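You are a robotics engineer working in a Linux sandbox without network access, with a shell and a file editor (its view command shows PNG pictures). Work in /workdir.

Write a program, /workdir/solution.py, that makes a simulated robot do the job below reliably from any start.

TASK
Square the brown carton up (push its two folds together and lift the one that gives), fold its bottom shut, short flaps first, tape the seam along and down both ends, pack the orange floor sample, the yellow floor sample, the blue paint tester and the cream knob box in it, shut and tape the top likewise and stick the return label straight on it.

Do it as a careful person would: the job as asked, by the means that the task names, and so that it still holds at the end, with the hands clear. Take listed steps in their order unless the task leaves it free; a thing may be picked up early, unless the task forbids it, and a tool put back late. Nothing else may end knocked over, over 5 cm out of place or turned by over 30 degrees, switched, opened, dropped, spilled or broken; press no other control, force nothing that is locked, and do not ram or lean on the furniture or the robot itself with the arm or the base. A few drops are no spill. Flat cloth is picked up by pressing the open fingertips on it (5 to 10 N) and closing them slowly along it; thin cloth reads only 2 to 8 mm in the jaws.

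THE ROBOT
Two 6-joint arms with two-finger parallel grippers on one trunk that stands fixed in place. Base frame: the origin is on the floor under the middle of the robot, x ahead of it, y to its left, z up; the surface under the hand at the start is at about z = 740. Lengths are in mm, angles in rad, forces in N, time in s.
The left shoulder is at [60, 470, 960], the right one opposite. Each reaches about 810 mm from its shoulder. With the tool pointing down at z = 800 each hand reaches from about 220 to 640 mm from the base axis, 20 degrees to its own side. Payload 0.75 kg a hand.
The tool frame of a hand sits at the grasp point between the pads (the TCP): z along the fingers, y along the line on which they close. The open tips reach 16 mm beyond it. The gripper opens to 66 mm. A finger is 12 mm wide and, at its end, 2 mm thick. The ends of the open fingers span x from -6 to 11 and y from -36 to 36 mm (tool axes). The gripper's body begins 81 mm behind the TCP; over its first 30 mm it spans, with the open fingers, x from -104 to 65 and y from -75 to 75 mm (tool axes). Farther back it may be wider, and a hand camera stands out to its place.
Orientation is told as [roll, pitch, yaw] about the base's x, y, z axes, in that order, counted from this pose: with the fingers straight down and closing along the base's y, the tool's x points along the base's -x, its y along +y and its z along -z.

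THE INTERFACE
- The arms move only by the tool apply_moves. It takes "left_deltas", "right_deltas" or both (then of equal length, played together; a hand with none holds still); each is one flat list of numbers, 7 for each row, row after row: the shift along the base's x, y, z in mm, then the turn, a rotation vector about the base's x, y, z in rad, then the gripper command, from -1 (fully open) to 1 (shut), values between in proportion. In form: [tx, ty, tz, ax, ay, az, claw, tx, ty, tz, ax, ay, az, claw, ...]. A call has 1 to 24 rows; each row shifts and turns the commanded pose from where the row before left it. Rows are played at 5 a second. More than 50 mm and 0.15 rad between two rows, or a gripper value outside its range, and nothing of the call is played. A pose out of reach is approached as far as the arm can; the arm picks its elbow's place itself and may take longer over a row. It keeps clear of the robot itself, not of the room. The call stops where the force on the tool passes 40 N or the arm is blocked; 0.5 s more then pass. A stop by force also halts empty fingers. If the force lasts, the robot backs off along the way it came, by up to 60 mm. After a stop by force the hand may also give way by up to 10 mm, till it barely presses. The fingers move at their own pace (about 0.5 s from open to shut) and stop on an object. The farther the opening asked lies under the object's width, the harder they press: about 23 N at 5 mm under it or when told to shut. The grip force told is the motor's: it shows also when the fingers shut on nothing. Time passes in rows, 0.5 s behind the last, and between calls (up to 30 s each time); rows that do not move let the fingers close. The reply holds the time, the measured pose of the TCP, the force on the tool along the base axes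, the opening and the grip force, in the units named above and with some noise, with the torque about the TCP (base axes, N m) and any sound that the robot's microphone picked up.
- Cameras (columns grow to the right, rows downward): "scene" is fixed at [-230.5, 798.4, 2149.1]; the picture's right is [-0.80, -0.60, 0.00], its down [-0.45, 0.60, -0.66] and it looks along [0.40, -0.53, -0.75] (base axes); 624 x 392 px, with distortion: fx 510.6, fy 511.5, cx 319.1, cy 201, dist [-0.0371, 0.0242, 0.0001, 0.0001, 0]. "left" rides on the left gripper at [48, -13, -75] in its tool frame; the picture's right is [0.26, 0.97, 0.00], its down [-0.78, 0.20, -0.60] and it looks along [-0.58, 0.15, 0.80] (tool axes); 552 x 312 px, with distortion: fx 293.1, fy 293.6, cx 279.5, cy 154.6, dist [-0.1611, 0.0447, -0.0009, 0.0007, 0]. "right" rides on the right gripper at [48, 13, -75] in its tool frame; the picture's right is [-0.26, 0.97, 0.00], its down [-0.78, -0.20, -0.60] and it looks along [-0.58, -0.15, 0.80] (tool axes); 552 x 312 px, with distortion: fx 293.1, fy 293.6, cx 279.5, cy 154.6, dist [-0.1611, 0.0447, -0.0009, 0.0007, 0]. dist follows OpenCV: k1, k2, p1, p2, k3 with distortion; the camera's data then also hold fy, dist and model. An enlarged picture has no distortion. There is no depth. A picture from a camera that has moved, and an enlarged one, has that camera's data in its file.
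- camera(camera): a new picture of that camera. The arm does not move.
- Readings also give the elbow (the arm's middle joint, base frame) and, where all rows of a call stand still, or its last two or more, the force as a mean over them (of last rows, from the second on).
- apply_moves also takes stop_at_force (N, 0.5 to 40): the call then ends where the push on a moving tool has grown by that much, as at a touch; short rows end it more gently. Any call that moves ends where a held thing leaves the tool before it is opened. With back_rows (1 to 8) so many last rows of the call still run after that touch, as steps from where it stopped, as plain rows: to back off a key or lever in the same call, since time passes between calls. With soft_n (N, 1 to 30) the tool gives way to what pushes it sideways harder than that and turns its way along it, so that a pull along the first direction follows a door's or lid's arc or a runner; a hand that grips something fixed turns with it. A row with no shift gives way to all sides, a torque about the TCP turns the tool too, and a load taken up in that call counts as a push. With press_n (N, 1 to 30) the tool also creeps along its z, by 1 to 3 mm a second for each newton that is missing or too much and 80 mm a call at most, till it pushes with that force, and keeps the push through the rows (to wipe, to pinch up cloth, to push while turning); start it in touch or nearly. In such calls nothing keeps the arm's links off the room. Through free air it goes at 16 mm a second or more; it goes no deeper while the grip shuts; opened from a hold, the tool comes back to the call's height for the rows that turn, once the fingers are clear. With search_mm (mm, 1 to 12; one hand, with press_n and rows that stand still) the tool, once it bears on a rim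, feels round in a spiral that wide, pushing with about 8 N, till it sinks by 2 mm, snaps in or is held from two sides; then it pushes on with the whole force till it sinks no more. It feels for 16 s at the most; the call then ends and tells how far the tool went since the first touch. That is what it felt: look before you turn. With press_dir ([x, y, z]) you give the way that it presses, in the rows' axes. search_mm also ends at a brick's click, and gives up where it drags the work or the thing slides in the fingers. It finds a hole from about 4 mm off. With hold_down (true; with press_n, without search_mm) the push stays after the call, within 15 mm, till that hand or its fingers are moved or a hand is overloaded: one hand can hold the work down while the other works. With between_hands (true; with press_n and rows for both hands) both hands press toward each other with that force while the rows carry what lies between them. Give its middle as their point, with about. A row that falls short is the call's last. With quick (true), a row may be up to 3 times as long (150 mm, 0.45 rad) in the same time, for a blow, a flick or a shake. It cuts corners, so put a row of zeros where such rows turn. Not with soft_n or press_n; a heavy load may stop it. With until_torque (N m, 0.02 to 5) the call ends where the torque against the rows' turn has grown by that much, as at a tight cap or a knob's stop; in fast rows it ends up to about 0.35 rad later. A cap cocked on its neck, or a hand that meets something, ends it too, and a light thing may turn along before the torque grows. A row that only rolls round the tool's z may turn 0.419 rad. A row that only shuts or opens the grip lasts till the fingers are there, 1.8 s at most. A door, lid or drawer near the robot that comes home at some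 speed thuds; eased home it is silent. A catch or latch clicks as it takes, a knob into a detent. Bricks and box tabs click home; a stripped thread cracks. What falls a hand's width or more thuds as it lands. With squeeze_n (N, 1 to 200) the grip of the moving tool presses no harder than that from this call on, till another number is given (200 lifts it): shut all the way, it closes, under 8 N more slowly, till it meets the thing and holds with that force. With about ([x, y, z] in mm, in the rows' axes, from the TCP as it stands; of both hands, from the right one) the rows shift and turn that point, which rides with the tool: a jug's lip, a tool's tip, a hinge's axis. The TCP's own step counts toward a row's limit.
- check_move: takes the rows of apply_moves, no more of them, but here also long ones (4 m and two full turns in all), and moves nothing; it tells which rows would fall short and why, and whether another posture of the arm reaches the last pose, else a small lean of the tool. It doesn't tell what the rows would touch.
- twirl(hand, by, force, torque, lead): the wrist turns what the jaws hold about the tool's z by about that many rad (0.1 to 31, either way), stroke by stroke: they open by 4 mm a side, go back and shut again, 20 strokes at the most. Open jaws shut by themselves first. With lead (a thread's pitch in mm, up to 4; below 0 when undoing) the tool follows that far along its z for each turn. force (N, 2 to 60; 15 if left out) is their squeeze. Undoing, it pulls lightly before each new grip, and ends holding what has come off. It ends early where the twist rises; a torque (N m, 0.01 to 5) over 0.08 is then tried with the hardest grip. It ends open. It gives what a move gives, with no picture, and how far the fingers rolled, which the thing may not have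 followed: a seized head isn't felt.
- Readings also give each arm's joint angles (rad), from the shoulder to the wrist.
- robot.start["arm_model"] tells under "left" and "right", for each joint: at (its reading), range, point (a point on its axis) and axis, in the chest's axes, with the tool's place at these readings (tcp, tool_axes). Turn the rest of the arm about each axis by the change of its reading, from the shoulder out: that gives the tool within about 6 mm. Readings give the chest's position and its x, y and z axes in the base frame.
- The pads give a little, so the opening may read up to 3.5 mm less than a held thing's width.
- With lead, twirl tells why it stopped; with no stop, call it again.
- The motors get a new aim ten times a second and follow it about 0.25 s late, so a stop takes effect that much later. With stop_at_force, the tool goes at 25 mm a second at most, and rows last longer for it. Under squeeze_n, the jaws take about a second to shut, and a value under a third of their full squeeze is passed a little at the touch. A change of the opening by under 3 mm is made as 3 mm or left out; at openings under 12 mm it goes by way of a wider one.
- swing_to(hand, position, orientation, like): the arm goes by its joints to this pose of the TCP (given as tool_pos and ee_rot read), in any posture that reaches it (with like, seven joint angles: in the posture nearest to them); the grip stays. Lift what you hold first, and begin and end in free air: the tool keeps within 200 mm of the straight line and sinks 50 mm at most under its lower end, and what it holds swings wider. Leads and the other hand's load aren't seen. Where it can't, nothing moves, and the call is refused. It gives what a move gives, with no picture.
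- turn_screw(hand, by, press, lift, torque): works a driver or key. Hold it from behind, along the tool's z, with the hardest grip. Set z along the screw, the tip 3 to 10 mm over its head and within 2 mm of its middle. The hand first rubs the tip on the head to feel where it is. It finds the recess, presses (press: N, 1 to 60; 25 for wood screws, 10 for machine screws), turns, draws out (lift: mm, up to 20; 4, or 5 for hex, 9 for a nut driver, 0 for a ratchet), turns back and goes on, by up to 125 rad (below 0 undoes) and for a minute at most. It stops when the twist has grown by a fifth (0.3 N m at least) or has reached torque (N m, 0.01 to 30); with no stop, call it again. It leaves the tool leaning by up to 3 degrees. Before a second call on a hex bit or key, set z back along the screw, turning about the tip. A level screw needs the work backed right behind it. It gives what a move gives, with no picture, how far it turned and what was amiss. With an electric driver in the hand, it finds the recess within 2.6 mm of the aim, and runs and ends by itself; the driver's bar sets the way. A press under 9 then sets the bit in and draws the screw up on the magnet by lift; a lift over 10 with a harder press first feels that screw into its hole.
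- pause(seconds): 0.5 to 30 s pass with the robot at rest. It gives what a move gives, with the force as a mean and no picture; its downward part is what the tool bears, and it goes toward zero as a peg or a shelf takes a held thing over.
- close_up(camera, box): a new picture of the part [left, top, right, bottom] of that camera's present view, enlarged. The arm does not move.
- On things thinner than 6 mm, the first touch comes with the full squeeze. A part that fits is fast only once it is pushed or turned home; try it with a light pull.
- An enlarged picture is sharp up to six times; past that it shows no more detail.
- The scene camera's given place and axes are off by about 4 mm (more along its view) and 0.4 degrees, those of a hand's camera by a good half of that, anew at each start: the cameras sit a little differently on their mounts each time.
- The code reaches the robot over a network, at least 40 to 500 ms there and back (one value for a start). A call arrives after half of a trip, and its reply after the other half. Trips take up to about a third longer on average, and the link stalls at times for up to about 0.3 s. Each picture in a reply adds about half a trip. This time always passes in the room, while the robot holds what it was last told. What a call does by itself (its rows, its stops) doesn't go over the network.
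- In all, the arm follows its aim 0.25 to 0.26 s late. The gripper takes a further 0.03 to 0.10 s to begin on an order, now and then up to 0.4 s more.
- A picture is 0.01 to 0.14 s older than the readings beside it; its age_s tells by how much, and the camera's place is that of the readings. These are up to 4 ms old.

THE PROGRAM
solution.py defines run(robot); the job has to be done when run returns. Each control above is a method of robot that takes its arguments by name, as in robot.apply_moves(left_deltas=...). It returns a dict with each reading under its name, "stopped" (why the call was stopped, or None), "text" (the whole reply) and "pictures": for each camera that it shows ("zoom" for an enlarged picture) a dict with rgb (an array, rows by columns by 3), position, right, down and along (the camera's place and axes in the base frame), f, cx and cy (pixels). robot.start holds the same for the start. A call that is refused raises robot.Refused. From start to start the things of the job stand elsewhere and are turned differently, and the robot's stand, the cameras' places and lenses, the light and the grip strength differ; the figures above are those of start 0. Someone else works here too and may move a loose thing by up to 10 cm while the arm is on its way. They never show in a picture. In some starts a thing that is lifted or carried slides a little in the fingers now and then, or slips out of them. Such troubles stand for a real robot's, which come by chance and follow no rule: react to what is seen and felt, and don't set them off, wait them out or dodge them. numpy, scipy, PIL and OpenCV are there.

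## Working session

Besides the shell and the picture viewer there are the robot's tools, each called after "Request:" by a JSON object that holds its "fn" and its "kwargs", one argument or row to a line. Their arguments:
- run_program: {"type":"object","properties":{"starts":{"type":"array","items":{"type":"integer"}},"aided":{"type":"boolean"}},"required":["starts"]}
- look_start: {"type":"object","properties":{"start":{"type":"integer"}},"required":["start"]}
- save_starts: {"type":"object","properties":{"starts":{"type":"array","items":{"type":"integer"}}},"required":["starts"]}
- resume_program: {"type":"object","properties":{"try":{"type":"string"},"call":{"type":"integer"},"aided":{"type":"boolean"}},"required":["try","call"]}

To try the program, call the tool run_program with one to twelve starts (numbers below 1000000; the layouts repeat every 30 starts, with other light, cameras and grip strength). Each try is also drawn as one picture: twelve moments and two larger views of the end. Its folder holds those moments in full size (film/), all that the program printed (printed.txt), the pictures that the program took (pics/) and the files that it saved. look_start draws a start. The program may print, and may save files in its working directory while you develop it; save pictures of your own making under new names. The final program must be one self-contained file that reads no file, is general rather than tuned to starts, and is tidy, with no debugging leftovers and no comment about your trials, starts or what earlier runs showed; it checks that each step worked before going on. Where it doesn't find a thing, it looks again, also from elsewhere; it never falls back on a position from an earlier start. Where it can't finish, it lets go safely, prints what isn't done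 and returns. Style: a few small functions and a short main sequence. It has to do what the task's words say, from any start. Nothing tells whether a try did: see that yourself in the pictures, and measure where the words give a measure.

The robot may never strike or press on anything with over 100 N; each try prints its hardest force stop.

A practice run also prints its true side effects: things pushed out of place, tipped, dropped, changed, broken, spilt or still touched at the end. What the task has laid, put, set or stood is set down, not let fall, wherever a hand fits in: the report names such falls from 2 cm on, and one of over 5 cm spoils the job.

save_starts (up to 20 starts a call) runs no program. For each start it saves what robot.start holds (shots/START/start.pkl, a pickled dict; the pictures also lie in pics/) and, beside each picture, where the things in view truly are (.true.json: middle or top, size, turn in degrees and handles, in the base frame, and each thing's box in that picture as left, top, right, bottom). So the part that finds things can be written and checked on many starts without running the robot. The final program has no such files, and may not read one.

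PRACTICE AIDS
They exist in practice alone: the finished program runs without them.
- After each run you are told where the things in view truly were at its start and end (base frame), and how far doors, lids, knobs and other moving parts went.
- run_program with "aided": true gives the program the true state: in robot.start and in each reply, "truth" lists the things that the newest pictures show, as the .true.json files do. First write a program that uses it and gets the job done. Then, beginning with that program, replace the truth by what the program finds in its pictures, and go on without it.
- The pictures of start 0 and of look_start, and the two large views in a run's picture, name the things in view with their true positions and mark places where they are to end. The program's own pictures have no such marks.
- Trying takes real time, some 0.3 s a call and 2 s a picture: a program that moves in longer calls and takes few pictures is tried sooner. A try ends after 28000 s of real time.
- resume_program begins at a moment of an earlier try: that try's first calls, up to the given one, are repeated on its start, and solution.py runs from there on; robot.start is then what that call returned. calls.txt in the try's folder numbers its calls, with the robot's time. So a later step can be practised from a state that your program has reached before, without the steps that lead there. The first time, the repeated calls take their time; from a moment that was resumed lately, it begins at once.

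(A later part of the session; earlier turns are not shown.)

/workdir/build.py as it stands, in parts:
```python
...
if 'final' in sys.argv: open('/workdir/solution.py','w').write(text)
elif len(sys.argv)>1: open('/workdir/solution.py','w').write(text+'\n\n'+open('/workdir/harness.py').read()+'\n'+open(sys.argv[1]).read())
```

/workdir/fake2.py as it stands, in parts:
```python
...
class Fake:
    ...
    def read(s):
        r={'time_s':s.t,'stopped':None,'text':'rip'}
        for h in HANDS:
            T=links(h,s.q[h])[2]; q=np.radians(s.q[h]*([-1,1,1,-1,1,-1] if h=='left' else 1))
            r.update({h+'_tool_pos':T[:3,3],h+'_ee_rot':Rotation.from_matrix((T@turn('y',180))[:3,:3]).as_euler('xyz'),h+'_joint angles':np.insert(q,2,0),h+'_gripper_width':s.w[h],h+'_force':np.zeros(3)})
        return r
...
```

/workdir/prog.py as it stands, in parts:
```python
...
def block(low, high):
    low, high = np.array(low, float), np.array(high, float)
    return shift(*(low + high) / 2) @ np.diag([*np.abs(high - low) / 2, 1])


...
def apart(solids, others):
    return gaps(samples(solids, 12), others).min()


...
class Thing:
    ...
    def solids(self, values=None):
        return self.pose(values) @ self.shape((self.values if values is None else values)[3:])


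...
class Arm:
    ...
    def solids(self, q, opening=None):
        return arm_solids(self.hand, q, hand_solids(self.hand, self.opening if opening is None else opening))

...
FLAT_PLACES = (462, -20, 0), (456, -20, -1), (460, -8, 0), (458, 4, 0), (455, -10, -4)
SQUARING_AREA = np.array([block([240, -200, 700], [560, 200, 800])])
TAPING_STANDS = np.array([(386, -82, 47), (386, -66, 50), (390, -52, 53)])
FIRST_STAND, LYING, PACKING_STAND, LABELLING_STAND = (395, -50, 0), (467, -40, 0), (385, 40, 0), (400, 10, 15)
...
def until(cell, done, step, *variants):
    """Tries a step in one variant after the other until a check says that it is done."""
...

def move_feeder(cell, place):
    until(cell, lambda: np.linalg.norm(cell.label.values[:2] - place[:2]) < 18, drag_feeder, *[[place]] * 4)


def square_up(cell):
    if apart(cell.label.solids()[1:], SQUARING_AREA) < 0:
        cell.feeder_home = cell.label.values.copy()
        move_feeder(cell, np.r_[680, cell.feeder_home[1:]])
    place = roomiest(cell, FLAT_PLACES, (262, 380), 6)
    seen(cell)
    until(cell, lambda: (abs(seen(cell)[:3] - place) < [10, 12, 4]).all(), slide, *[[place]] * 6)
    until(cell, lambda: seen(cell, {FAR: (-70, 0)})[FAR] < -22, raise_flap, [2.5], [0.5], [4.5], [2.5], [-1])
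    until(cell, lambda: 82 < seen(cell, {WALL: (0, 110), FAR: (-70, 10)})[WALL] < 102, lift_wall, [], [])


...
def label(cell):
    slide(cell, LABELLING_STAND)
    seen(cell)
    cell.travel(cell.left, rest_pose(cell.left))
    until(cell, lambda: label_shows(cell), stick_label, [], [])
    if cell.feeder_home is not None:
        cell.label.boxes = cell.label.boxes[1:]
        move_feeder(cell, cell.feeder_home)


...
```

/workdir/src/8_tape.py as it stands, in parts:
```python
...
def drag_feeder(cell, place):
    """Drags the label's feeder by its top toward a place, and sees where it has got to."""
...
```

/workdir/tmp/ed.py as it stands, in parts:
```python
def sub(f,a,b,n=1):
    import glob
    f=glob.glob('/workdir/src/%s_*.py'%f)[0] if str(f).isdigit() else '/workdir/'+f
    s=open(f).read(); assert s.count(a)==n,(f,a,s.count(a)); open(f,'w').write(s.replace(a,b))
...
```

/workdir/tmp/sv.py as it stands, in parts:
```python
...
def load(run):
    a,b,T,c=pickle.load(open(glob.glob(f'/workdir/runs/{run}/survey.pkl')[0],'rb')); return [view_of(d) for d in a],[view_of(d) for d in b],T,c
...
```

```bash
cd /workdir && cat src/4_arms.py && cat tmp/t25.py && cat tmp/ed.py && cat tmp/go.sh && cat tmp/bad.sh
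```

```text
# ---------------------------------------------------------------- the arms

TIP = np.array([2, 0, 16.0])


class Arm:
    """One soft arm: what it reads, how far its joints read amiss, where it is meant to be, what it holds."""

    def __init__(self, hand, start):
        self.hand, self.side, self.reading = hand, SIDE[hand], start
        self.offset = np.zeros(6)
        self.mount = inverse(self.told()) @ View(start["pictures"][hand]).pose
        self.opening, self.contact = OPEN, TIP
        self.load, self.grasp = None, np.eye(4)
        self.outline = Outline(self.solids(self.joints()), 20)
        self.resume()

    def told(self):
        rotation = Rotation.from_euler("xyz", self.reading[self.hand + "_ee_rot"]).as_matrix()
        return pose_of(self.reading[self.hand + "_tool_pos"], rotation) @ turn("y", 180)

    def joints(self):
        q = np.degrees(self.reading[self.hand + "_joint angles"])[[0, 1, 3, 4, 5, 6]]
        return q * [-self.side, 1, 1, -self.side, 1, -self.side] + self.offset

    def correction(self, q, offset):
        """What turns a pose as read at these joint readings into the true one."""
        return links(self.hand, q + offset)[2] @ inverse(links(self.hand, q)[2])

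    def pose(self):
        return self.correction(self.joints() - self.offset, self.offset) @ self.told()

    def set_offset(self, offset):
        q = posture(self.hand, self.goal)
        self.goal, self.offset = links(self.hand, q - self.offset + offset)[2], offset

    def width(self):
        return self.reading[self.hand + "_gripper_width"]

    def held(self):
        """The solids of its load, in the tool's frame."""
        return inverse(self.grasp) @ self.load.boxes if self.load else np.zeros((0, 4, 4))

    def solids(self, q, opening=None):
        return arm_solids(self.hand, q, hand_solids(self.hand, self.opening if opening is None else opening))

    def resume(self):
        """Takes the present pose for the goal, as the robot does after a stop."""
        self.goal, self.command = self.pose(), self.told()
        self.lead, self.force = np.zeros(6), np.zeros(3)

    def make_up(self):
        """Lets the next rows make up for what the hand is off its goal."""
        goal, here = (posture(self.hand, pose, self.joints()) for pose in (self.goal, self.pose()))
        self.lead = np.clip(self.lead + 4 * (goal - here), -FRICTION_LAG, FRICTION_LAG)
        self.command = stepped(self.command, step_between(self.goal, self.pose()))

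    def rows(self, poses, forces):
        """Rows for a path, each joint led by its friction lag and by its give under the loads."""
        q, rows, self.trail = posture(self.hand, self.goal, self.joints()), [], []
        for pose, force in zip(poses, forces):
            before, q = q, posture(self.hand, pose, q)
            self.lead = np.clip(self.lead + 4 * (q - before), -FRICTION_LAG, FRICTION_LAG)
            give = deflection(self.hand, q, force, self.contact)
            if self.load:
                give += deflection(self.hand, q, [0, 0, self.load.weight], self.held()[:, :3, 3].mean(0))
            aim = np.clip(q - self.offset + self.lead + give, JOINT_LOW, JOINT_HIGH)
            row = step_between(self.command, links(self.hand, aim)[2])
            row /= max(1, np.linalg.norm(row[:3]) / 49, np.linalg.norm(row[3:]) / 0.148)
            rows += [*row, 1 - 2 * self.opening / OPEN]
            self.command, self.goal, self.force = stepped(self.command, row), pose, force
            self.trail.append((self.command, pose))
        return [float(value) for value in rows]

    def clearance(self, postures, obstacles, opening=None):
        """At each posture, the least gap between the obstacles and the arm with what it holds."""
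        gripper = hand_solids(self.hand, opening or max(self.opening, self.width()))
        load = samples(self.held(), 20) if self.load and not opening else np.zeros((0, 3))
        result = []
        for q in postures:
            points = np.r_[self.outline.on(arm_solids(self.hand, q, gripper))[0], apply(links(self.hand, q)[2], load)]
            rough = gaps(points[::8], obstacles).min(1)
            result.append(gaps(points, obstacles[rough < rough.min() + 60]).min())
        return np.array(result)


def rest_pose(arm):
    return tip_at([300, 400 * arm.side, 1060], lean(0, 20))


class Cell:
    """The robot and what is known of the things before it."""

    def __init__(self, robot):
        self.robot, self.reply = robot, robot.start
        self.arms = self.left, self.right = [Arm(hand, robot.start) for hand in HANDS]
        self.carton, self.things, self.unexplored, self.reserved = Carton(), [], [BENCH], WORK_AREA
        self.label, self.gun, *self.goods = make_things()
        self.droop, self.gun_width, self.feeder_home = 0, 0, None
        self.wall = min(-610, corners(self.right.solids(self.right.joints()))[:, 1].min() - 40)
        self.scene, self.errors = View(robot.start["pictures"]["scene"]), np.zeros((5, 6))

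    def solids(self, but=()):
        """Of the things that lie on the bench."""
        but = [*but, self.left.load, self.right.load]
        return np.array([solid for thing in self.things if thing not in but for solid in thing.solids()]).reshape(-1, 4, 4)

    def fixtures(self, but=()):
        return np.array([FURNITURE[1], block([-200, self.wall - 100, 500], [950, self.wall, 1800]),
                         *self.unexplored, *self.solids(but)])

    def obstacles(self, arm, but=()):
        other = self.right if arm is self.left else self.left
        return np.array([FURNITURE[0], *self.fixtures(but), *other.solids(other.joints()), *other.pose() @ other.held()])

    def take(self, reply):
        self.reply = self.left.reading = self.right.reading = reply

    def move(self, paths, step=30.0, free=True, wait=0, push=None, **options):
        """Takes each arm through its poses. `free` says that they end touching nothing firm; `push` gives for
        an arm the force that it exerts at each pose, or at all of them. Tells whether a sought touch came."""
        forces = {arm: np.broadcast_to((push or {}).get(arm, arm.force), (len(paths[arm]), 3)) for arm in paths}
        poses, pushes = {arm: [arm.goal] for arm in paths}, {arm: [arm.force] for arm in paths}
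        for i, targets in enumerate(zip(*paths.values())):
            steps = {arm: step_between(poses[arm][-1], target) for arm, target in zip(paths, targets)}
            count = 1 + int(max(max(np.linalg.norm(s[:3]) / step, np.linalg.norm(s[3:]) / 0.11,
                                    np.linalg.norm(forces[arm][i] - pushes[arm][-1]) / 2.5) for arm, s in steps.items()))
            for arm in paths:
                poses[arm] += [stepped(poses[arm][-1], steps[arm] * (k + 1) / count) for k in range(count)]
                pushes[arm] += list(np.linspace(pushes[arm][-1], forces[arm][i], count + 1)[1:])
        for arm in paths:
            poses[arm], pushes[arm] = (rows[arm][1:] + rows[arm][-1:] * wait for rows in (poses, pushes))
        if self.play(poses, pushes, options):
            return True
        for arm in paths if free else ():
            arm.make_up()
        return False

    def play(self, poses, pushes, options):
        """Plays a row for each pose, and goes on where a row fell a little short. Tells whether a sought touch came."""
        done = 0
        while done < max(map(len, poses.values())):
            deltas = {arm.hand + "_deltas": arm.rows(poses[arm][done:done + 24], pushes[arm][done:done + 24]) for arm in poses}
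            try:
                self.take(self.robot.apply_moves(**deltas, **options))
            except self.robot.Refused as refusal:
                self.reply = {**self.reply, "stopped": str(refusal)}
            row, short = min(re.findall(r"\(row (\d+): [^\n]*?short by ([\d.]+) mm", self.reply["text"]), default=(24, 0))
            if self.reply["stopped"] or float(short) > 20:
                for arm in poses:
                    arm.resume()
                if self.reply["stopped"] and "stop_at_force" in options:
                    return True
                raise Trouble(f"a move was stopped ({self.reply['stopped'] or 'out of reach'})")
            for arm in poses if short else ():
                arm.command, arm.goal = arm.trail[int(row) - 1]
                arm.make_up()
            done += int(row)
        return False

    def go(self, arm, *poses, push=None, **options):
        return self.move({arm: list(poses)}, push=None if push is None else {arm: push}, **options)

    def settle(self, poses, step=30.0):
        """Takes arms to poses in free air and corrects until the readings agree."""
        for _ in range(3):
            self.move({arm: [pose] for arm, pose in poses.items()}, step=step)
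            if max(np.linalg.norm((arm.pose() - pose)[:3, 3]) for arm, pose in poses.items()) < 1.5:
                break

    def grip(self, openings, **options):
        for arm, opening in openings.items():
            arm.opening = opening
        self.move({arm: [arm.goal] for arm in openings}, wait=3, free=False, **options)

    def room(self, arm, poses, but=(), opening=None):
        """The least of the gaps (mm) and of the joints' rooms (half degrees) at these poses."""
        postures = [posture(arm.hand, pose) for pose in poses]
        joints = 2 * min(map(joint_room, postures))
        return joints if joints < 0 else min(joints, arm.clearance(postures, self.fixtures(but), opening).min())

    def routes(self, arm, pose, but=()):
        """Ways by the joints to a pose, the most direct first, each with the mm by which it comes too near anything."""
        obstacles, ends = self.obstacles(arm, but), (arm.goal, pose)
        rooms = arm.clearance([posture(arm.hand, end) for end in ends], obstacles)
        for via in ([], [rest_pose(arm)]):
            for lifts in (0, 0), (0, 80), (80, 0), (80, 80), (0, 180), (180, 0), (180, 180), (280, 280):
                first, last = (shift(z=0.7 * lift) @ end @ shift(z=-0.3 * lift) for lift, end in zip(lifts, ends))
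                stops = ([posture(arm.hand, stop, arm.joints()) for stop in (arm.goal, first)]
                         + [posture(arm.hand, stop) for stop in (*via, last, pose)])
                way = [q for a, b in zip(stops, stops[1:])
                       for q in np.linspace(a, b, int(np.ceil(np.abs(b - a) / [3, 3, 4, 6, 5, 6]).max()) + 1)[1:]]
                path = np.array([*(links(arm.hand, q)[2] for q in way), pose])
                need = np.min([np.minimum(room - 3 + 0.15 * np.linalg.norm((path - end)[:, :3, 3], axis=1), 25)
                               for room, end in zip(rooms, ends)], 0)
                if all(np.abs(q - np.clip(q, JOINT_LOW, JOINT_HIGH)).max() < 8 and q[2] > CRANK + 1 for q in stops[2 - bool(lifts[0]):]):
                    yield path, np.max(need[:-1] - arm.clearance(way, obstacles), initial=0)

    def travel(self, arm, pose, but=(), step=36.0):
        best, lack = None, 12
        for path, short in self.routes(arm, pose, but):
            if short < lack:
                best, lack = path, short
            if lack == 0:
                break
        if best is None:
            raise Trouble(f"the {arm.hand} hand has no free way")
        self.go(arm, *best, step=step)

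    def view(self, picture, arm=None):
        """A picture of the scene camera, or of the one on an arm, with its true pose."""
        blockers = np.concatenate([one.solids(one.joints(), one.width())[:12 if one is arm else None] for one in self.arms])
        view = View(picture)
        view.arm, view.joints = arm, arm and arm.joints() - arm.offset
        view.pose = self.camera_pose(view, self.errors)
        view.blockers = inverse(view.pose) @ blockers
        return view

    def camera_pose(self, view, errors):
        """`errors` holds in five rows each arm's joint offsets, each hand camera's error and the scene camera's."""
        if view.arm is None:
            return self.scene.pose @ nudge(errors[4]) @ inverse(self.scene.pose) @ view.told
        k = self.arms.index(view.arm)
        return view.arm.correction(view.joints, errors[k]) @ view.told @ nudge(errors[2 + k])

    def hand_view(self, arm):
        return self.view(self.robot.camera(camera=arm.hand)["pictures"][arm.hand], arm)

    def scene_view(self, points):
        """An enlarged picture of the part of the scene that holds these points."""
        pixels = np.clip(self.scene.project(points), 0, self.scene.size - 1)
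        box = [*np.maximum(pixels.min(0) - 12, 0), *np.minimum(pixels.max(0) + 12, self.scene.size)]
        return self.view(self.robot.close_up(camera="scene", box=[int(edge) for edge in box])["pictures"]["zoom"])

    def viewpoints(self, arm, target, distance, steepness=0.55, side=(0, 0, 1)):
        """Free poses, the easiest first, from which the hand's camera sees a point past the fingers, from one side."""
        sight = arm.mount[:3, :3] @ [0, -0.15, 0.99]
        attitudes = [lean(*angles) for angles in grid(range(-180, 180, 30), (0, 25, 50, 75), range(-135, 181, 45))]
        poses = [shift(*target) @ attitude @ shift(*-arm.mount[:3, 3] - distance * sight)
                 for attitude in attitudes if attitude[:3, :3] @ sight @ side < -steepness]
        easy, obstacles = posture(arm.hand, rest_pose(arm)), self.obstacles(arm)
        options = [(posture(arm.hand, pose), pose) for pose in poses if 200 < pose[0, 3] < 620]
        for q, pose in sorted(options, key=lambda option: np.abs((option[0] - easy) * [2, 1, 1, 1, 1, 0.5]).sum()):
            if joint_room(q) > 10 and arm.clearance([q], obstacles) > 45:
                yield pose
from off import *
prog.watch_carton=lambda *a,**k: True
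prog.is_there=lambda *a,**k: 1
def mg(cell):
    cell.n=getattr(cell,'n',0)+1; d=(50,50,35)[(cell.n-1)%3]; cell.right.grasp=gun_grasp(d); cell.droop=50; return d
prog.measure_gun=mg; prog.check_grasp=lambda *a: 0; prog.check_pinch=lambda *a: 0
Cell.hand_view=lambda *a: None; Cell.scene_view=lambda *a: None
Arm.width=lambda s: breadth(s.load) if s.load else s.reading[s.hand+'_gripper_width'] if s.opening else s.fake
Arm.fake=0
pu=prog.pick_up
def pick(cell,arm,thing,*a):
    arm.fake=breadth(thing); cell.but=[cell.carton,thing]; pu(cell,arm,thing,*a); arm.fake=0
prog.pick_up=pick
def lg(cell): print('  let_go',sys.exc_info()[1]); raise SystemError
prog.let_go=lg
import time
prog.roller_lag=lambda cell: np.zeros(3)
ps=prog.press_shut
def press(cell,*a):
    try: ps(cell,*a)
    except Trouble as e:
        if 'did not shut' not in str(e): raise
    cell.carton.values[:3]+=5,0,-3.5
prog.press_shut=press

prog.label_grasp=lambda cell,base: inverse(base)@cell.right.goal
def fresh():
    r,cell=world(27); cell.gun.values[:]=569,-354,8
    for t,v in zip(cell.goods,((515,375,0),(371,375,0),(611,370,90),(690,330,0))): t.values[:]=v
    rest(cell); cell.worst={}; cell.but=[cell.carton]; return r,cell
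def attempt(tag,f):
    global out
    out=''
    try: f()
    except (Trouble,SystemError) as e:
        import traceback; out+=' [%s %s]'%(e,[f.name for f in traceback.extract_tb(sys.exc_info()[2])][2:])
    print(tag,out,flush=True)
def S(tag,f,*a):
    global out
    f(cell,*a); out+=report(cell,tag,8)
if __name__=='__main__':
  for p in eval(sys.argv[1]):
    r,cell=fresh(); c=cell.carton; c.values[:3]=p
    def go():
        global out
        out+='room %.0f'%apart(np.array([on_table(*p)@upright(0,0,262,380,0,120)]),cell.label.solids())
        S('slide',slide,np.array(p,float)); S('hook',raise_flap,2); c.values[FAR]=-38; S('lift',lift_wall); rest(cell); S('up',stand_up,FIRST_STAND); S('short',fold_short_flaps)
    attempt(p,go)
  for p in eval(sys.argv[2]):
    for sealed in (1,):
        r,cell=fresh(); c=cell.carton; c.values[:4]=*(PACKING_STAND if sealed else FIRST_STAND),90; c.pitch,c.sealed=90,bool(sealed); c.values[[RIGHT_FLAP,LEFT_FLAP]]=90
        def go():
            global out
            S('long',fold_long_flaps,np.array(p)-[0,0,6*sealed]); rim=rim_frame(c)
            ring = [[54 * sin, 54 * cos, z] for sin, cos in map(sincos, range(0, 360, 10)) for z in (0, 54)]
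            out+=str([round(gaps(apply(gun_pose(rim,-140,-28,by),ring),np.array([cell.label.solids()[0],cell.label.pose()@upright(26,0,114,120,0,75)])).min()) for by in (-60,-52,-44,-40,-36,-32)])
            S('take',take_gun); S('start',start_tape); S('tape',run_tape,-44); S('end',end_tape); S('off',draw_off); S('put',put_gun_back); rest(cell)
            if sealed: pass
            else: S('lay',lay_down,LYING); rest(cell); S('up2',stand_up,PACKING_STAND)
        attempt((p,sealed),go)
def sub(f,a,b,n=1):
    import glob
    f=glob.glob('/workdir/src/%s_*.py'%f)[0] if str(f).isdigit() else '/workdir/'+f
    s=open(f).read(); assert s.count(a)==n,(f,a,s.count(a)); open(f,'w').write(s.replace(a,b))
def redef(f,name,text):
    """replaces a top-level function"""
    import glob,re
    f=glob.glob('/workdir/src/%s_*.py'%f)[0]; s=open(f).read()
    m=re.search(r'^(def|class) %s\b.*?(?=\n\n\n|\n?\Z)'%name,s,re.S|re.M); assert m,name
    open(f,'w').write(s[:m.start()]+text.strip('\n')+s[m.end():])
#!/bin/bash
# go.sh [run ckpt [last]] : builds solution.py for a resume
cd /workdir; echo -n > tmp/e0.py
[ -n "$1" ] && { d=$(ls -d runs/$1); echo "RESUME='/workdir/$d/ckpt_$2.pkl'" >> tmp/e0.py; grep "== checkpoint $2 " $d/log.txt; }
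[ -n "$3" ] && echo "LAST=$3" >> tmp/e0.py
python3 build.py tmp/e0.py
#!/bin/bash
# bad.sh runprefix : only the anomalies of each run
for d in /workdir/runs/$1*; do echo "== $(basename $d)"; grep -E "TROUBLE|STOP|!!|let_go|tape_shows .*\.|label_shows|thud|crack|checkpoint 8|Error|  ~ (left|right)" $d/log.txt | sed -E 's/  */ /g; s/\[ /[/g; s/\.([] ])/\1/g; s/; the commanded pose.*\[/ [/; s/\(the readings are from after the stop\)//; s/out of reach, approached as far as the arm can/OOR/; s/\{.name.*//; '"s/'//g; s/, play:[0-9]+//" | cut -c1-${W:-150} | head -${N:-14}; done
```

```bash
cd /workdir/tmp && cat > r1.py <<'EOF'
from ed import *
import re
sub(9,'''SQUARING_AREA = np.array([block([240, -200, 700], [560, 200, 800])])
''','')
sub(9,'''def move_feeder(cell, place):
    until(cell, lambda: np.linalg.norm(cell.label.values[:2] - place[:2]) < 18, drag_feeder, *[[place]] * 4)


''','')
sub(9,'''    if apart(cell.label.solids()[1:], SQUARING_AREA) < 0:
        cell.feeder_home = cell.label.values.copy()
        move_feeder(cell, np.r_[680, cell.feeder_home[1:]])
''','')
sub(9,'''    if cell.feeder_home is not None:
        cell.label.boxes = cell.label.boxes[1:]
        move_feeder(cell, cell.feeder_home)
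''','')
sub(4,'self.droop, self.gun_width, self.feeder_home = 0, 0, None','self.droop, self.gun_width = 0, 0')
s=open('/workdir/src/8_tape.py').read()
s=re.sub(r'def drag_feeder.*?\n\n\n','',s,flags=re.S,count=1); open('/workdir/src/8_tape.py','w').write(s)
s=open('/workdir/harness.py').read()
s=re.sub(r"traced\('drag_feeder'.*\n?",'',s); open('/workdir/harness.py','w').write(s)
EOF
python3 r1.py; cd ..; grep -n feeder src/*.py harness.py; ls runs | grep -E "^10[2-8]" | tr '\n' ' '; ls shots | tr '\n' ' '; cat src/5_survey.py; cat shots/27/pics/*scene*.true.json | python3 -c "
import json,sys
d=json.load(sys.stdin)
for t in (d if isinstance(d,list) else d.get('things',d)): print({k:v for k,v in t.items() if k in ('name','centre','size','yaw')})"
```

```text
src/2_solids.py:149:    """The label on its feeder, the tape gun (hub, roll, roller, handle) and the goods, as they are packed."""
src/8_tape.py:227:    """Peels the label off its feeder by its free end; gives the hand's azimuth to it."""
harness.py:162:    cell.feeder_home = getattr(cell, 'feeder_home', None); cell.droop = getattr(cell, 'droop', 0); cell.gun_width = getattr(cell, 'gun_width', 22); cell.things = [t for t, (_, on) in zip(things, d['things']) if on]; SPY.calls, SPY.T = d['calls'], d['T']
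102_start10 102_start17 102_start24 102_start26 102_start27 102_start28 102_start29 102_start3 102_start6 102_start7 103_start1001 103_start1002 103_start1003 104_start28 105_start17 106_start17 107_start60 107_start64 107_start65 107_start68 107_start69 107_start74 107_start75 107_start76 107_start78 107_start79 107_start81 107_start88 108_start27 0 1 10 11 12 13 14 15 16 17 18 19 2 20 21 22 23 24 25 26 27 28 29 3 4 5 6 7 8 9 

# ---------------------------------------------------------------- finding the things

def rest(cell):
    """Takes both hands out of the way; the left one may have to wait for the right one."""
    with suppress(Trouble):
        cell.travel(cell.left, rest_pose(cell.left))
    for arm in reversed(cell.arms):
        cell.travel(arm, rest_pose(arm))


def step_aside(cell, points):
    """Parks the arms where they hide the fewest of these points from the scene camera."""
    for arm in cell.arms:
        poses = [tip_at([260, y * arm.side, z], lean(0, tilt))
                 for y, z, tilt in grid((380, 470, 600), (900, 1000, 1100), (10, 40, 70))]
        options = [(hidden(points, cell.scene.pose[:3, 3], arm.solids(q), 10).sum(), k)
                   for k, q in enumerate(posture(arm.hand, pose) for pose in poses)
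                   if joint_room(q) > 8 and arm.clearance([q], cell.obstacles(arm)) > 30]
        cell.travel(arm, poses[min(options)[1]])


def find_flat_carton(cell):
    """Searches the whole bench, with the scene camera or else with the hands' cameras; gives the view used."""
    carton = cell.carton
    step_aside(cell, grid(range(280, 600, 40), range(-280, 200, 40), [TABLE]))
    for arm in (None, *cell.arms):
        if arm:
            cell.travel(arm, next(cell.viewpoints(arm, [430, 0, TABLE], 420, 0.8)))
        view = cell.hand_view(arm) if arm else cell.scene_view(corners(BENCH[None]))
        carton.values[:3] = 430, -60, 10
        carton.values = sweep([view], carton, Outline(carton.solids(), 25), 200, span(90, 4), 10, ())
        if locate([view], carton, 15, 6) > (0.6 if arm else 0.75):
            return
    raise Trouble("the flat carton was not found")


def varied_views(cell, arm, count):
    """Pictures of the flat carton from postures that differ as much as they can."""
    target = apply(cell.carton.pose(), [0, 40 * arm.side, 0])
    poses = list(cell.viewpoints(arm, target, 340))
    postures, chosen = np.array([posture(arm.hand, pose) for pose in poses]), [0]
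    for _ in range(count - 1):
        chosen.append((np.abs(postures[:, None] - postures[chosen]) @ [2, 2, 2, 1, 1, 0.5]).min(1).argmax())
    views = []
    for k in sorted(chosen, key=lambda k: postures[k, 3] + 0.3 * postures[k, 5]):
        cell.travel(arm, poses[k])
        views.append(cell.hand_view(arm))
    cell.travel(arm, rest_pose(arm))
    return views


def calibrate(cell, views, things):
    """Finds the joints' offsets and the cameras' errors with which all views agree on the things."""
    shapes = [thing.shape(thing.values[3:]) for thing in things]
    starts = np.cumsum([0] + [len(shape) for shape in shapes])

    def model(values):
        solids = [on_table(*place) @ shape for place, shape in zip(values[30:].reshape(-1, 3), shapes)]
        return [cell.camera_pose(view, values[:30].reshape(5, 6)) for view in views], np.concatenate(solids)

    prior = np.r_[np.zeros(30), np.ravel([thing.values[:3] for thing in things])]
    spread = np.array(2 * [1, 0.6, 0.6, 2.5, 2.5, 2.5] + 2 * [1.8, 1.8, 4, 0.25, 0.25, 0.25]
                      + [4, 4, 8, 0.4, 0.4, 0.4] + len(things) * [30, 30, 5])
    values = np.r_[cell.errors.ravel(), prior[30:]]
    solids = model(values)[1]
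    outline = Outline(solids, 8, {start + k: thing.rounds[k] for start, thing in zip(starts, things) for k in thing.rounds})
    matches = [view.match(outline.on(solids), solids, 4) for view in views]
    for tolerance in (30, 10, 3, 1) if not cell.errors.any() else ():
        values = solve(views, matches, outline, model, values, prior, spread, tolerance)
    values, fit = refine(views, outline, model, values, prior, spread, (5, 4, 3, 2, 1.5))
    cell.errors = values[:30].reshape(5, 6)
    for arm, offset in zip(cell.arms, cell.errors):
        arm.set_offset(offset)
    for thing, place in zip(things, values[30:].reshape(-1, 3)):
        thing.values[:3] = place
    return fit


def candidates(views, thing, others):
    """The few places on the bench where the views show most of a thing's colour, and little of it around."""
    xs, ys, mark = np.arange(250, 800, 7), np.arange(-620, 480, 7), thing.boxes[0]
    share = coloured(views, thing.colour, grid(xs, ys, [TABLE + mark[2, 3] + mark[2, 2]]), others)
    near, wide = (cv2.GaussianBlur(share.reshape(len(xs), -1), (0, 0), mark[1, 1] / k) for k in (10, 3.5))
    score = near - wide
    peaks = np.argwhere((score == cv2.dilate(score, np.ones((9, 9)))) & (score > 0.06))
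    return [(xs[i], ys[j]) for i, j in sorted(peaks, key=lambda peak: -score[tuple(peak)])[:4]]


def likeness(views, thing, reach, turning, others):
    """Fits a thing to the three views that show it best, and tells how well its edges and its colour agree."""
    def top():
        return apply(thing.solids()[0], grid(span(0.7, 0.35), span(0.7, 0.35), [1]))

    points = np.r_[top(), corners(thing.solids())]
    views = sorted(views, key=lambda view: -view.shows(points, others).mean()**3 * view.scale(points[0]))[:3]
    fit = locate(views, thing, reach, turning, others=others, step=4)
    return fit * min(1, 2.5 * coloured(views, thing.colour, top(), others).mean())


def find(views, thing, carton, others):
    """Looks for a thing all over the bench; tells whether it is there."""
    best = 0.7, thing.values, thing.base
    for x, y in candidates(views, thing, others):
        thing.values, thing.base = np.array([x, y, 0.0]), shift(z=TABLE + 9 * carton.covers([[x, y, 0]]))
        fit = likeness(views, thing, 20, thing.turning, others)
        best = max(best, (fit, thing.values, thing.base), key=lambda entry: entry[0])
    fit, thing.values, thing.base = best
    return fit > 0.7


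def look(cell, arm, target, distance, attempt=0, side=None):
    """A picture of a point, from above or from a side; each further attempt takes it from elsewhere."""
    arm.opening = arm.opening if arm.load else OPEN
    options = cell.viewpoints(arm, target, distance, *() if side is None else (0.88, side))
    poses = list(islice(options, 12 * attempt + 1))
    if not poses:
        raise Trouble("there is nowhere to look from")
    cell.travel(arm, poses[-1])
    return cell.hand_view(arm)


def search(cell, thing, arms, views=()):
    """Finds a thing anywhere on the bench, with more and more pictures of where it was last seen and of the rest."""
    views, others, known = list(views), cell.solids([thing]), thing in cell.things
    spots = [thing.values[:2]] * known + [(430, 270), (450, -400), (640, 150), (640, -200), (400, 0)]
    for attempt, (x, y) in enumerate([*spots, *spots]):
        if views and (find(views, thing, cell.carton, others) or known and attempt == 1 and is_there(cell, thing, views, 0.85, 110)):
            return views
        arm = min(arms, key=lambda arm: -y * arm.side)
        if y * arm.side > -60:
            with suppress(Trouble):
                views.append(look(cell, arm, [x, y, TABLE + 20], 340, attempt // len(spots)))
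    raise Trouble(f"the {thing.name} was not found")


def is_there(cell, thing, views, least, reach=12):
    """Fits a thing to views of the place where it was last seen; it keeps its values if it is not there."""
    expected = thing.values
    others = cell.solids([other for other in cell.things if other.name == thing.name])
    there = locate(views, thing, reach, min(thing.turning, 8 + reach), others=others, step=4) > least
    thing.values = thing.values if there else expected
    return there


def survey(cell):
    """Calibrates arms and cameras on the flat carton, then finds everything else."""
    carton = cell.carton
    for _ in range(3):
        find_flat_carton(cell)
        views = [cell.scene_view(corners(BENCH[None]))]
        pictures = [view for arm in cell.arms for view in varied_views(cell, arm, 7)]
        views += [view for view in pictures if align(view, carton.solids()) > 0.6]
        if len(views) > 11 and calibrate(cell, views, [carton]) > 0.85:
            break
        cell.errors[:] = 0
    else:
        raise Trouble("the cameras could not be calibrated")
    views += [look(cell, arm, [x, y * arm.side, TABLE], 380) for arm in cell.arms for x, y in ((640, 180), (450, 340))]
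    cell.things = [carton]
    for thing in (cell.label, cell.gun, *cell.goods):
        views = search(cell, thing, cell.arms, views)
        cell.things.append(thing)
    cell.wall, cell.unexplored = min(cell.wall, cell.gun.values[1] - 180), []
    calibrate(cell, views, cell.things)


def watch_carton(cell, arms, joints, reach=30, turning=12):
    """Fits the carton, with these ranges of its joints, to fresh pictures; tells whether it fits them."""
    carton, views = cell.carton, [cell.hand_view(arm) for arm in cell.arms if arm not in arms]
    expected = carton.values
    for attempt in range(2):
        middle = apply(carton.pose(), [0, 0, carton.height(expected[3]) + 40 * bool(carton.pitch)])
        views += [look(cell, arm, middle, 420, attempt) for arm in arms]
        if attempt:
            views.append(cell.scene_view(corners(carton.solids())))
        if locate(views, carton, reach * (1 + 2 * attempt), turning * (1 + attempt), joints, cell.solids([carton])) > 0.75:
            return True
        carton.values = expected
    return False
{'name': 'brown carton', 'centre': [391.0, 2.0, 742.0], 'size': [220.0, 101.0, 4.0], 'yaw': -1.0}
{'name': 'orange floor sample', 'centre': [325.0, 256.0, 750.0], 'size': [100.0, 50.0, 20.0], 'yaw': -179.0}
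{'name': 'brown carton inside', 'size': [208.0, 148.0], 'yaw': -1.0}
{'name': 'yellow floor sample', 'centre': [623.0, 254.0, 750.0], 'size': [120.0, 48.0, 20.0], 'yaw': 110.0}
{'name': 'blue paint tester', 'centre': [450.0, 260.0, 760.0], 'size': [54.0, 54.0, 41.0], 'yaw': 142.0}
{'name': 'cream knob box', 'centre': [539.0, 231.0, 759.0], 'size': [70.0, 45.0, 38.0], 'yaw': -93.0}
{'name': 'return label', 'centre': [541.0, -214.0, 815.0], 'size': [76.0, 114.0, 0.0], 'yaw': -88.0}
{'name': 'brown carton left bottom flap', 'centre': [359.0, -85.0, 748.0]}
{'name': 'brown carton left top flap', 'centre': [363.0, 90.0, 748.0]}
{'name': 'brown carton front bottom flap', 'centre': [390.0, -89.0, 742.0]}
{'name': 'brown carton front top flap', 'centre': [393.0, 93.0, 742.0]}
{'name': 'brown carton left wall', 'centre': [361.0, 3.0, 748.0]}
{'name': 'brown carton back bottom flap', 'centre': [549.0, -93.0, 751.0]}
{'name': 'label feeder', 'centre': [567.0, -213.0, 777.0], 'size': [120.0, 118.0, 75.0], 'yaw': -88.0}
{'name': 'brown carton back top flap', 'centre': [553.0, 90.0, 751.0]}
{'name': 'brown carton back wall', 'centre': [551.0, -1.0, 751.0]}
```

Request:
{"fn": "look_start", "kwargs": {
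  "start": 27
}}

```text
time_s: 0.0
left_tool_pos: [314.8, 160.2, 1030.2]
left_ee_rot: [0.012, 0.011, -0.003]
left_force: [-1.0, -1.1, 0.7]
left_torque: [0.02, 0.0, 0.0]
left_gripper_width: 66.0
left_grip_force: 0.0
left_joint angles: [0.881, 0.154, 0.0, 1.475, 0.002, 1.531, 0.878]
left_elbow: [127.1, 389.1, 1247.0]
right_tool_pos: [331.5, -119.7, 1030.8]
right_ee_rot: [-0.012, 0.009, 0.004]
right_force: [-0.1, 0.1, 0.1]
right_torque: [0.01, 0.03, -0.02]
right_gripper_width: 66.0
right_grip_force: 0.1
right_joint angles: [0.911, 0.304, 0.0, 1.258, 0.0, 1.595, 0.908]
right_elbow: [149.9, -354.1, 1228.0]
chest position: [-0.0, 0.1, 959.9]
chest axes: [[1.0, -0.0002, 0.0], [0.0002, 1.0, 0.0], [0.0, 0.0, 1.0]]
pictures: runs/109_start27/pics/000_scene.png, runs/109_start27/pics/000_right.png, runs/109_start27/pics/000_left.png
```

View /workdir/runs/109_start27/pics/000_scene.png

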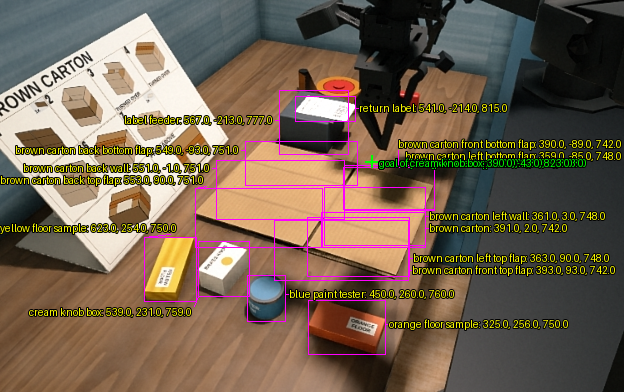

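```bash
cd /workdir && cat src/2_solids.py; cat runs/102_start27/log.txt | cut -c1-170 | head -70; cat tmp/off.py
```

```text
# ---------------------------------------------------------------- solids: boxes, each a pose scaled to the unit cube

def block(low, high):
    low, high = np.array(low, float), np.array(high, float)
    return shift(*(low + high) / 2) @ np.diag([*np.abs(high - low) / 2, 1])


def upright(x, y, length, width, low, high):
    return block([x - length / 2, y - width / 2, low], [x + length / 2, y + width / 2, high])


def halves(solids):
    return np.linalg.norm(solids[:, :3, :3], axis=1)


def corners(solids):
    signs = np.array([[x, y, z, 1] for x in (-1, 1) for y in (-1, 1) for z in (-1, 1)])
    return (signs @ solids.transpose(0, 2, 1))[..., :3].reshape(-1, 3)


def gaps(points, solids):
    """The distance of each point from each solid; below zero inside."""
    half = halves(solids)[:, None]
    outside = np.abs((points - solids[:, None, :3, 3]) @ (solids[:, :3, :3] / half)) - half
    return np.linalg.norm(np.maximum(outside, 0), axis=2) + np.minimum(outside.max(2), 0)


def hidden(points, eye, solids, margin):
    """Which points the solids, grown by a margin, hide from an eye."""
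    inverses = np.linalg.inv(solids)
    half = 1 + margin / halves(solids)[:, None]
    start = (inverses[:, :3, :3] @ eye + inverses[:, :3, 3])[:, None]
    ray = (points - eye) @ inverses[:, :3, :3].transpose(0, 2, 1) + 1e-9
    one, other = (-half - start) / ray, (half - start) / ray
    enter, leave = np.minimum(one, other).max(2), np.maximum(one, other).min(2)
    return ((enter < leave) & (enter > 0) & (enter < 1 - 1.5 / np.linalg.norm(points - eye, axis=1))).any(0)


class Outline:
    """Samples along the edges of solids, but for flush joints. A round solid has rings on its top instead,
    for which `rounds` gives the shares of its width."""

    def __init__(self, solids, spacing, rounds=()):
        owners, places = [], []
        for number, half in enumerate(halves(solids)):
            if number in rounds:
                count = int(np.pi * half[0] / spacing) * 2
                pairs = [[[*np.multiply(share, sincos(360 * k / count + ahead)), 1] for ahead in (0, 2)]
                         for share in rounds[number] for k in range(count)]
            else:
                pairs = [[np.roll([along + ahead / half[axis], a, b], axis) for ahead in (0, 1)]
                         for axis in np.flatnonzero(half > 5) for a in (-1, 1) for b in (-1, 1)
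                         for along in np.linspace(-1, 1, 2 * max(2, int(2 * half[axis] / spacing)) + 1)[1::2]]
            owners += [number] * len(pairs)
            places += pairs
        self.owners, self.places = np.array(owners), np.array(places).transpose(1, 0, 2)
        keep = (gaps(self.on(solids)[0], solids) < 0.4).sum(0) == 1
        self.owners, self.places = self.owners[keep], self.places[:, keep]

    def on(self, solids):
        """The samples, and for each a point a little further along its edge."""
        return np.einsum("nij,knj->kni", solids[self.owners, :3, :3], self.places) + solids[self.owners, :3, 3]


def samples(solids, spacing):
    return Outline(solids, spacing).on(solids)[0]


def apart(solids, others):
    return gaps(samples(solids, 12), others).min()


def hand_solids(hand, opening):
    """The gripper in its tool frame: twelve slices of the fingers, then rail, body and cameras."""
    solids = []
    for front, back in ((16, 8), (8, -4), (-4, -20), (-20, -38), (-38, -55), (-55, -81)):
        flare = min((16 - (front + back) / 2) / 71, 1)
        solids += [block([-4 - 18 * flare, side * opening / 2, front],
                         [8 + 19 * flare, side * (opening / 2 + 2 + 26 * flare), back]) for side in (1, -1)]
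    return np.array(solids + [upright(-5, 0, 60, 150, -105, -81), upright(0, 0, 70, 70, -215, -105),
                              upright(-85, 0, 46, 44, -140, -83), upright(-50, 0, 40, 44, -140, -115),
                              upright(50, -13 * SIDE[hand], 30, 28, -92, -62)])


def arm_solids(hand, q, gripper):
    upper, fore, tool = links(hand, q)
    return np.array([*tool @ gripper, fore @ upright(0, 0, 56, 56, 0, FOREARM),
                     upper @ upright(0, 0, 70, 70, 0, UPPER_ARM)])


FURNITURE = np.array([block([250, -900, 700], [950, 600, TABLE]), block([-200, -700, 500], [175, 700, 822])])
BENCH = block([260, -560, TABLE], [790, 400, TABLE + 75])


# ---------------------------------------------------------------- the things

class Thing:
    """Boxes that follow from a few values: x, y and yaw on a base, then the angles of any joints."""

    def __init__(self, name, boxes=(), rounds=(), colour=None, turning=90, weight=0.8, values=(0, 0, 0)):
        self.name, self.boxes, self.rounds, self.colour, self.turning = name, np.array(boxes), rounds, colour, turning
        self.weight, self.values, self.base = weight, np.array(values, float), shift(z=TABLE)

    def shape(self, joints):
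        return self.boxes

    def pose(self, values=None):
        x, y, yaw = (self.values if values is None else values)[:3]
        return self.base @ shift(x, y) @ turn("z", yaw)

    def solids(self, values=None):
        return self.pose(values) @ self.shape((self.values if values is None else values)[3:])


class Carton(Thing):
    """The carton: x runs across the seam, y along it. Lying, its open end faces -x; standing, upward.

    Its joints are the angle between its walls, then the near, right, far and left flap of that end.
    """

    def __init__(self):
        super().__init__("carton", values=(0, 0, 0, 2, 0, 0, 0, 0))
        self.pitch, self.sealed = 0, False

    def shape(self, joints):
        wall, *flaps = joints
        sin, cos = sincos(wall)
        solids, corner = [], turn("y", self.pitch) @ turn("z", -90) @ shift(-110 - 80 * cos, 0, -80 * sin)
        for k, flap in enumerate(flaps):
            length, hinge, bend = (160, 47, 180 - wall) if k % 2 else (220, 50.5, wall)
            solids += [corner @ block([0, -hinge, -3], [length, hinge, 0])]
            solids += [corner @ shift(y=end * hinge) @ turn("x", end * angle)
                       @ block([3, 0, -3], [length - 3, end * 80, 0]) for end, angle in ((-1, flap), (1, 90 * self.sealed))]
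            corner = corner @ shift(length) @ turn("y", -bend)
        return shift(z=self.height(wall)) @ np.array(solids)

    def covers(self, points):
        """Whether it lies flat under these points."""
        return self.values[3] < 10 and (np.abs(apply(inverse(self.pose()), points)[:, :2]) < [125, 180]).all()

    def height(self, wall=90):
        """Of its middle above the table."""
        return (53.5 if self.sealed else 130.5) if self.pitch else 3 + 80 * sincos(wall)[0]


def make_things():
    """The label on its feeder, the tape gun (hub, roll, roller, handle) and the goods, as they are packed."""
    return [Thing("label", [upright(0, 0, 114, 76, 74.4, 75), upright(30, 0, 110, 117, 0, 72.5)], (), "white", 60),
            Thing("tape gun", [upright(0, 0, 74.5, 74.5, 50, 55), upright(0, 0, 107, 107, 5, 54),
                               upright(103, -59.5, 23, 23, 3, 55), upright(-124, -27, 130, 18, 10, 46)], {0: [1], 1: [1], 2: [1]}, "red", weight=3),
            Thing("orange sample", [upright(0, 0, 100, 50, 0, 20)], (), "orange"),
            Thing("yellow sample", [upright(0, 0, 120, 48, 0, 20)], (), "yellow"),
            Thing("knob box", [upright(0, 0, 70, 45, 0, 38)], (), "white"),
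            Thing("paint tester", [upright(0, 0, 54, 54, 0, 41)], {0: [0.83, 1]}, "blue", 0)]
52/150 search label [ 544. -207.    2.] miss [3. 7. 0.]
52/150 search tape gun [ 569. -354.    8.] miss [2. 7. 1.]
52/150 search orange sample [325. 260.   1.] miss [0. 4. 0.]
52/150 search yellow sample [621. 262. -70.] miss [-2.  8.  0.]
52/150 search knob box [538. 237.  86.] miss [-1.  6. -1.]
52/150 search paint tester [449. 265.   0.] miss [-1.  5.  0.]
52/150 survey [[0.4, 0.1, 0.2, 0.4, 0.3, 0.3], [0.4, 0.2, 0.2, 0.3, -2.0, -1.3]] [473.   4.  89.] [3. 6. 0.] [1. 6. 1.] [-1.  2.  1.] [-2.  5. -0.] [-1.  4.  0.] [-2.  3.
53/173 == checkpoint 1 after find the things 
55/176 is_there yellow sample fit 0.93 [620. 258. -70.] miss [-3.  4.  0.]
57/182 is_there yellow sample fit 0.47 [620. 258. -70.] miss [-3.  4.  0.]
59/185 is_there yellow sample fit 0.98 [621. 259. -70.] miss [-2.  5.  0.]
61/189 is_there yellow sample fit 0.87 [620. 263. -69.] miss [-3.  9.  1.]
69/200 pick_up yellow sample l err[ -3.  -2. -11.] w48 r err[ 4. -1.  7.] w66
76/215 release [ 1. -1.  0.]
77/217 set_down [370 370   0]
79/221 is_there orange sample fit 0.80 [325. 258.   2.] miss [-0.  2.  1.]
81/225 is_there orange sample fit 0.46 [325. 258.   2.] miss [-0.  2.  1.]
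83/230 is_there orange sample fit 0.83 [322. 259.   2.] miss [-3.  3.  1.]
85/234 is_there orange sample fit 0.62 [322. 259.   2.] miss [-3.  3.  1.]
90/242 pick_up orange sample l err[-0.  0. -2.] w50 r err[ 4. -1.  8.] w66
94/251 release [2. 2. 1.]
95/253 set_down [510 370   0]
97/255 is_there knob box fit 0.94 [537. 234.  87.] miss [-1.  4.  0.]
99/260 is_there knob box fit 0.96 [539. 234.  88.] miss [1. 4. 1.]
106/271 pick_up knob box l err[ 0.  2. -8.] w44 r err[ 4. -1.  8.] w66
110/280 release [-1.  1. -2.]
111/282 set_down [610 355  90]
112/283 == checkpoint 2 after lay the goods ready 
117/295 watch_carton fit 0.98 [473.   4.  90.   2.   0.   0.   0.   0.] | [391.   2. 742.] -1.0/0 lw:2
128/321 slide   l err[-1. -1. -2.] w0 r err[-2.  2.  2.] w0 | [464. 120. 742.] -34.0/0 lw:2
137/336 watch_carton fit 0.34 [462. -20.   0.   2.   0.   0.   0.   0.] | [464. 120. 742.] -34.0/0 lw:2
137/336 STOP in square the carton Trouble('the carton is not as expected') 
145/356 let_go
"""offline world from the truth, with a watcher of joint room and clearance"""
from t8 import *
import prog
GUNS={5:(420,-330,-5),14:(502,-318,5),18:(470,-480,0),25:(452,-318,5),27:(560,-370,0),29:(480,-360,0)}
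def world(k):
    r=Fake(k); cell=Cell(r); T=truth(k); T.setdefault('red tape gun',{'centre':GUNS.get(k,(0,0,0))[:2],'yaw':GUNS.get(k,(0,0,0))[2]}); T.setdefault('blue paint tester',{'centre':(560,260),'yaw':0})
    cell.things=[cell.carton]+make_things(); cell.label,cell.gun,*cell.goods=cell.things[1:]
    for th in cell.things: th.values[:3]=tv(T,th)
    cell.wall=min(cell.wall,cell.gun.values[1]-180); cell.unexplored=[]; cell.worst={}; cell.but=[cell.carton]
    def watch(rows):
        for a in cell.arms:
            if a.hand not in rows: continue
            q=r.q[a.hand]; o=cell.right if a is cell.left else cell.left; j=np.r_[q-JOINT_LOW,JOINT_HIGH-q,q[2]-CRANK-12,q[4]-4]
            V={'q%d'%[0,1,2,3,4,5,0,1,2,3,4,5,2,4][j.argmin()]:j.min(),'plat':a.clearance([q],cell.fixtures()[:1],r.w[a.hand])[0],'wall':a.clearance([q],cell.fixtures()[1:2],r.w[a.hand])[0],'arm':a.clearance([q],o.solids(r.q[o.hand],r.w[o.hand]),r.w[a.hand])[0]}
            for th in cell.things:
                if th not in cell.but and th is not a.load: V[th.name[:5]]=a.clearance([q],th.solids(),r.w[a.hand])[0]
            for n,v in V.items(): n=a.hand[0].upper()+n; cell.worst[n]=min(cell.worst.get(n,99),v)
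    r.watch=watch; return r,cell
def report(cell,tag,lim=15):
    w={n:round(v) for n,v in cell.worst.items() if v<(0 if n[1]=='q' else lim)}; cell.worst={}
    return ' %s%s'%(tag,str(w).replace("'","").replace(': ','=')) if w else ''
```

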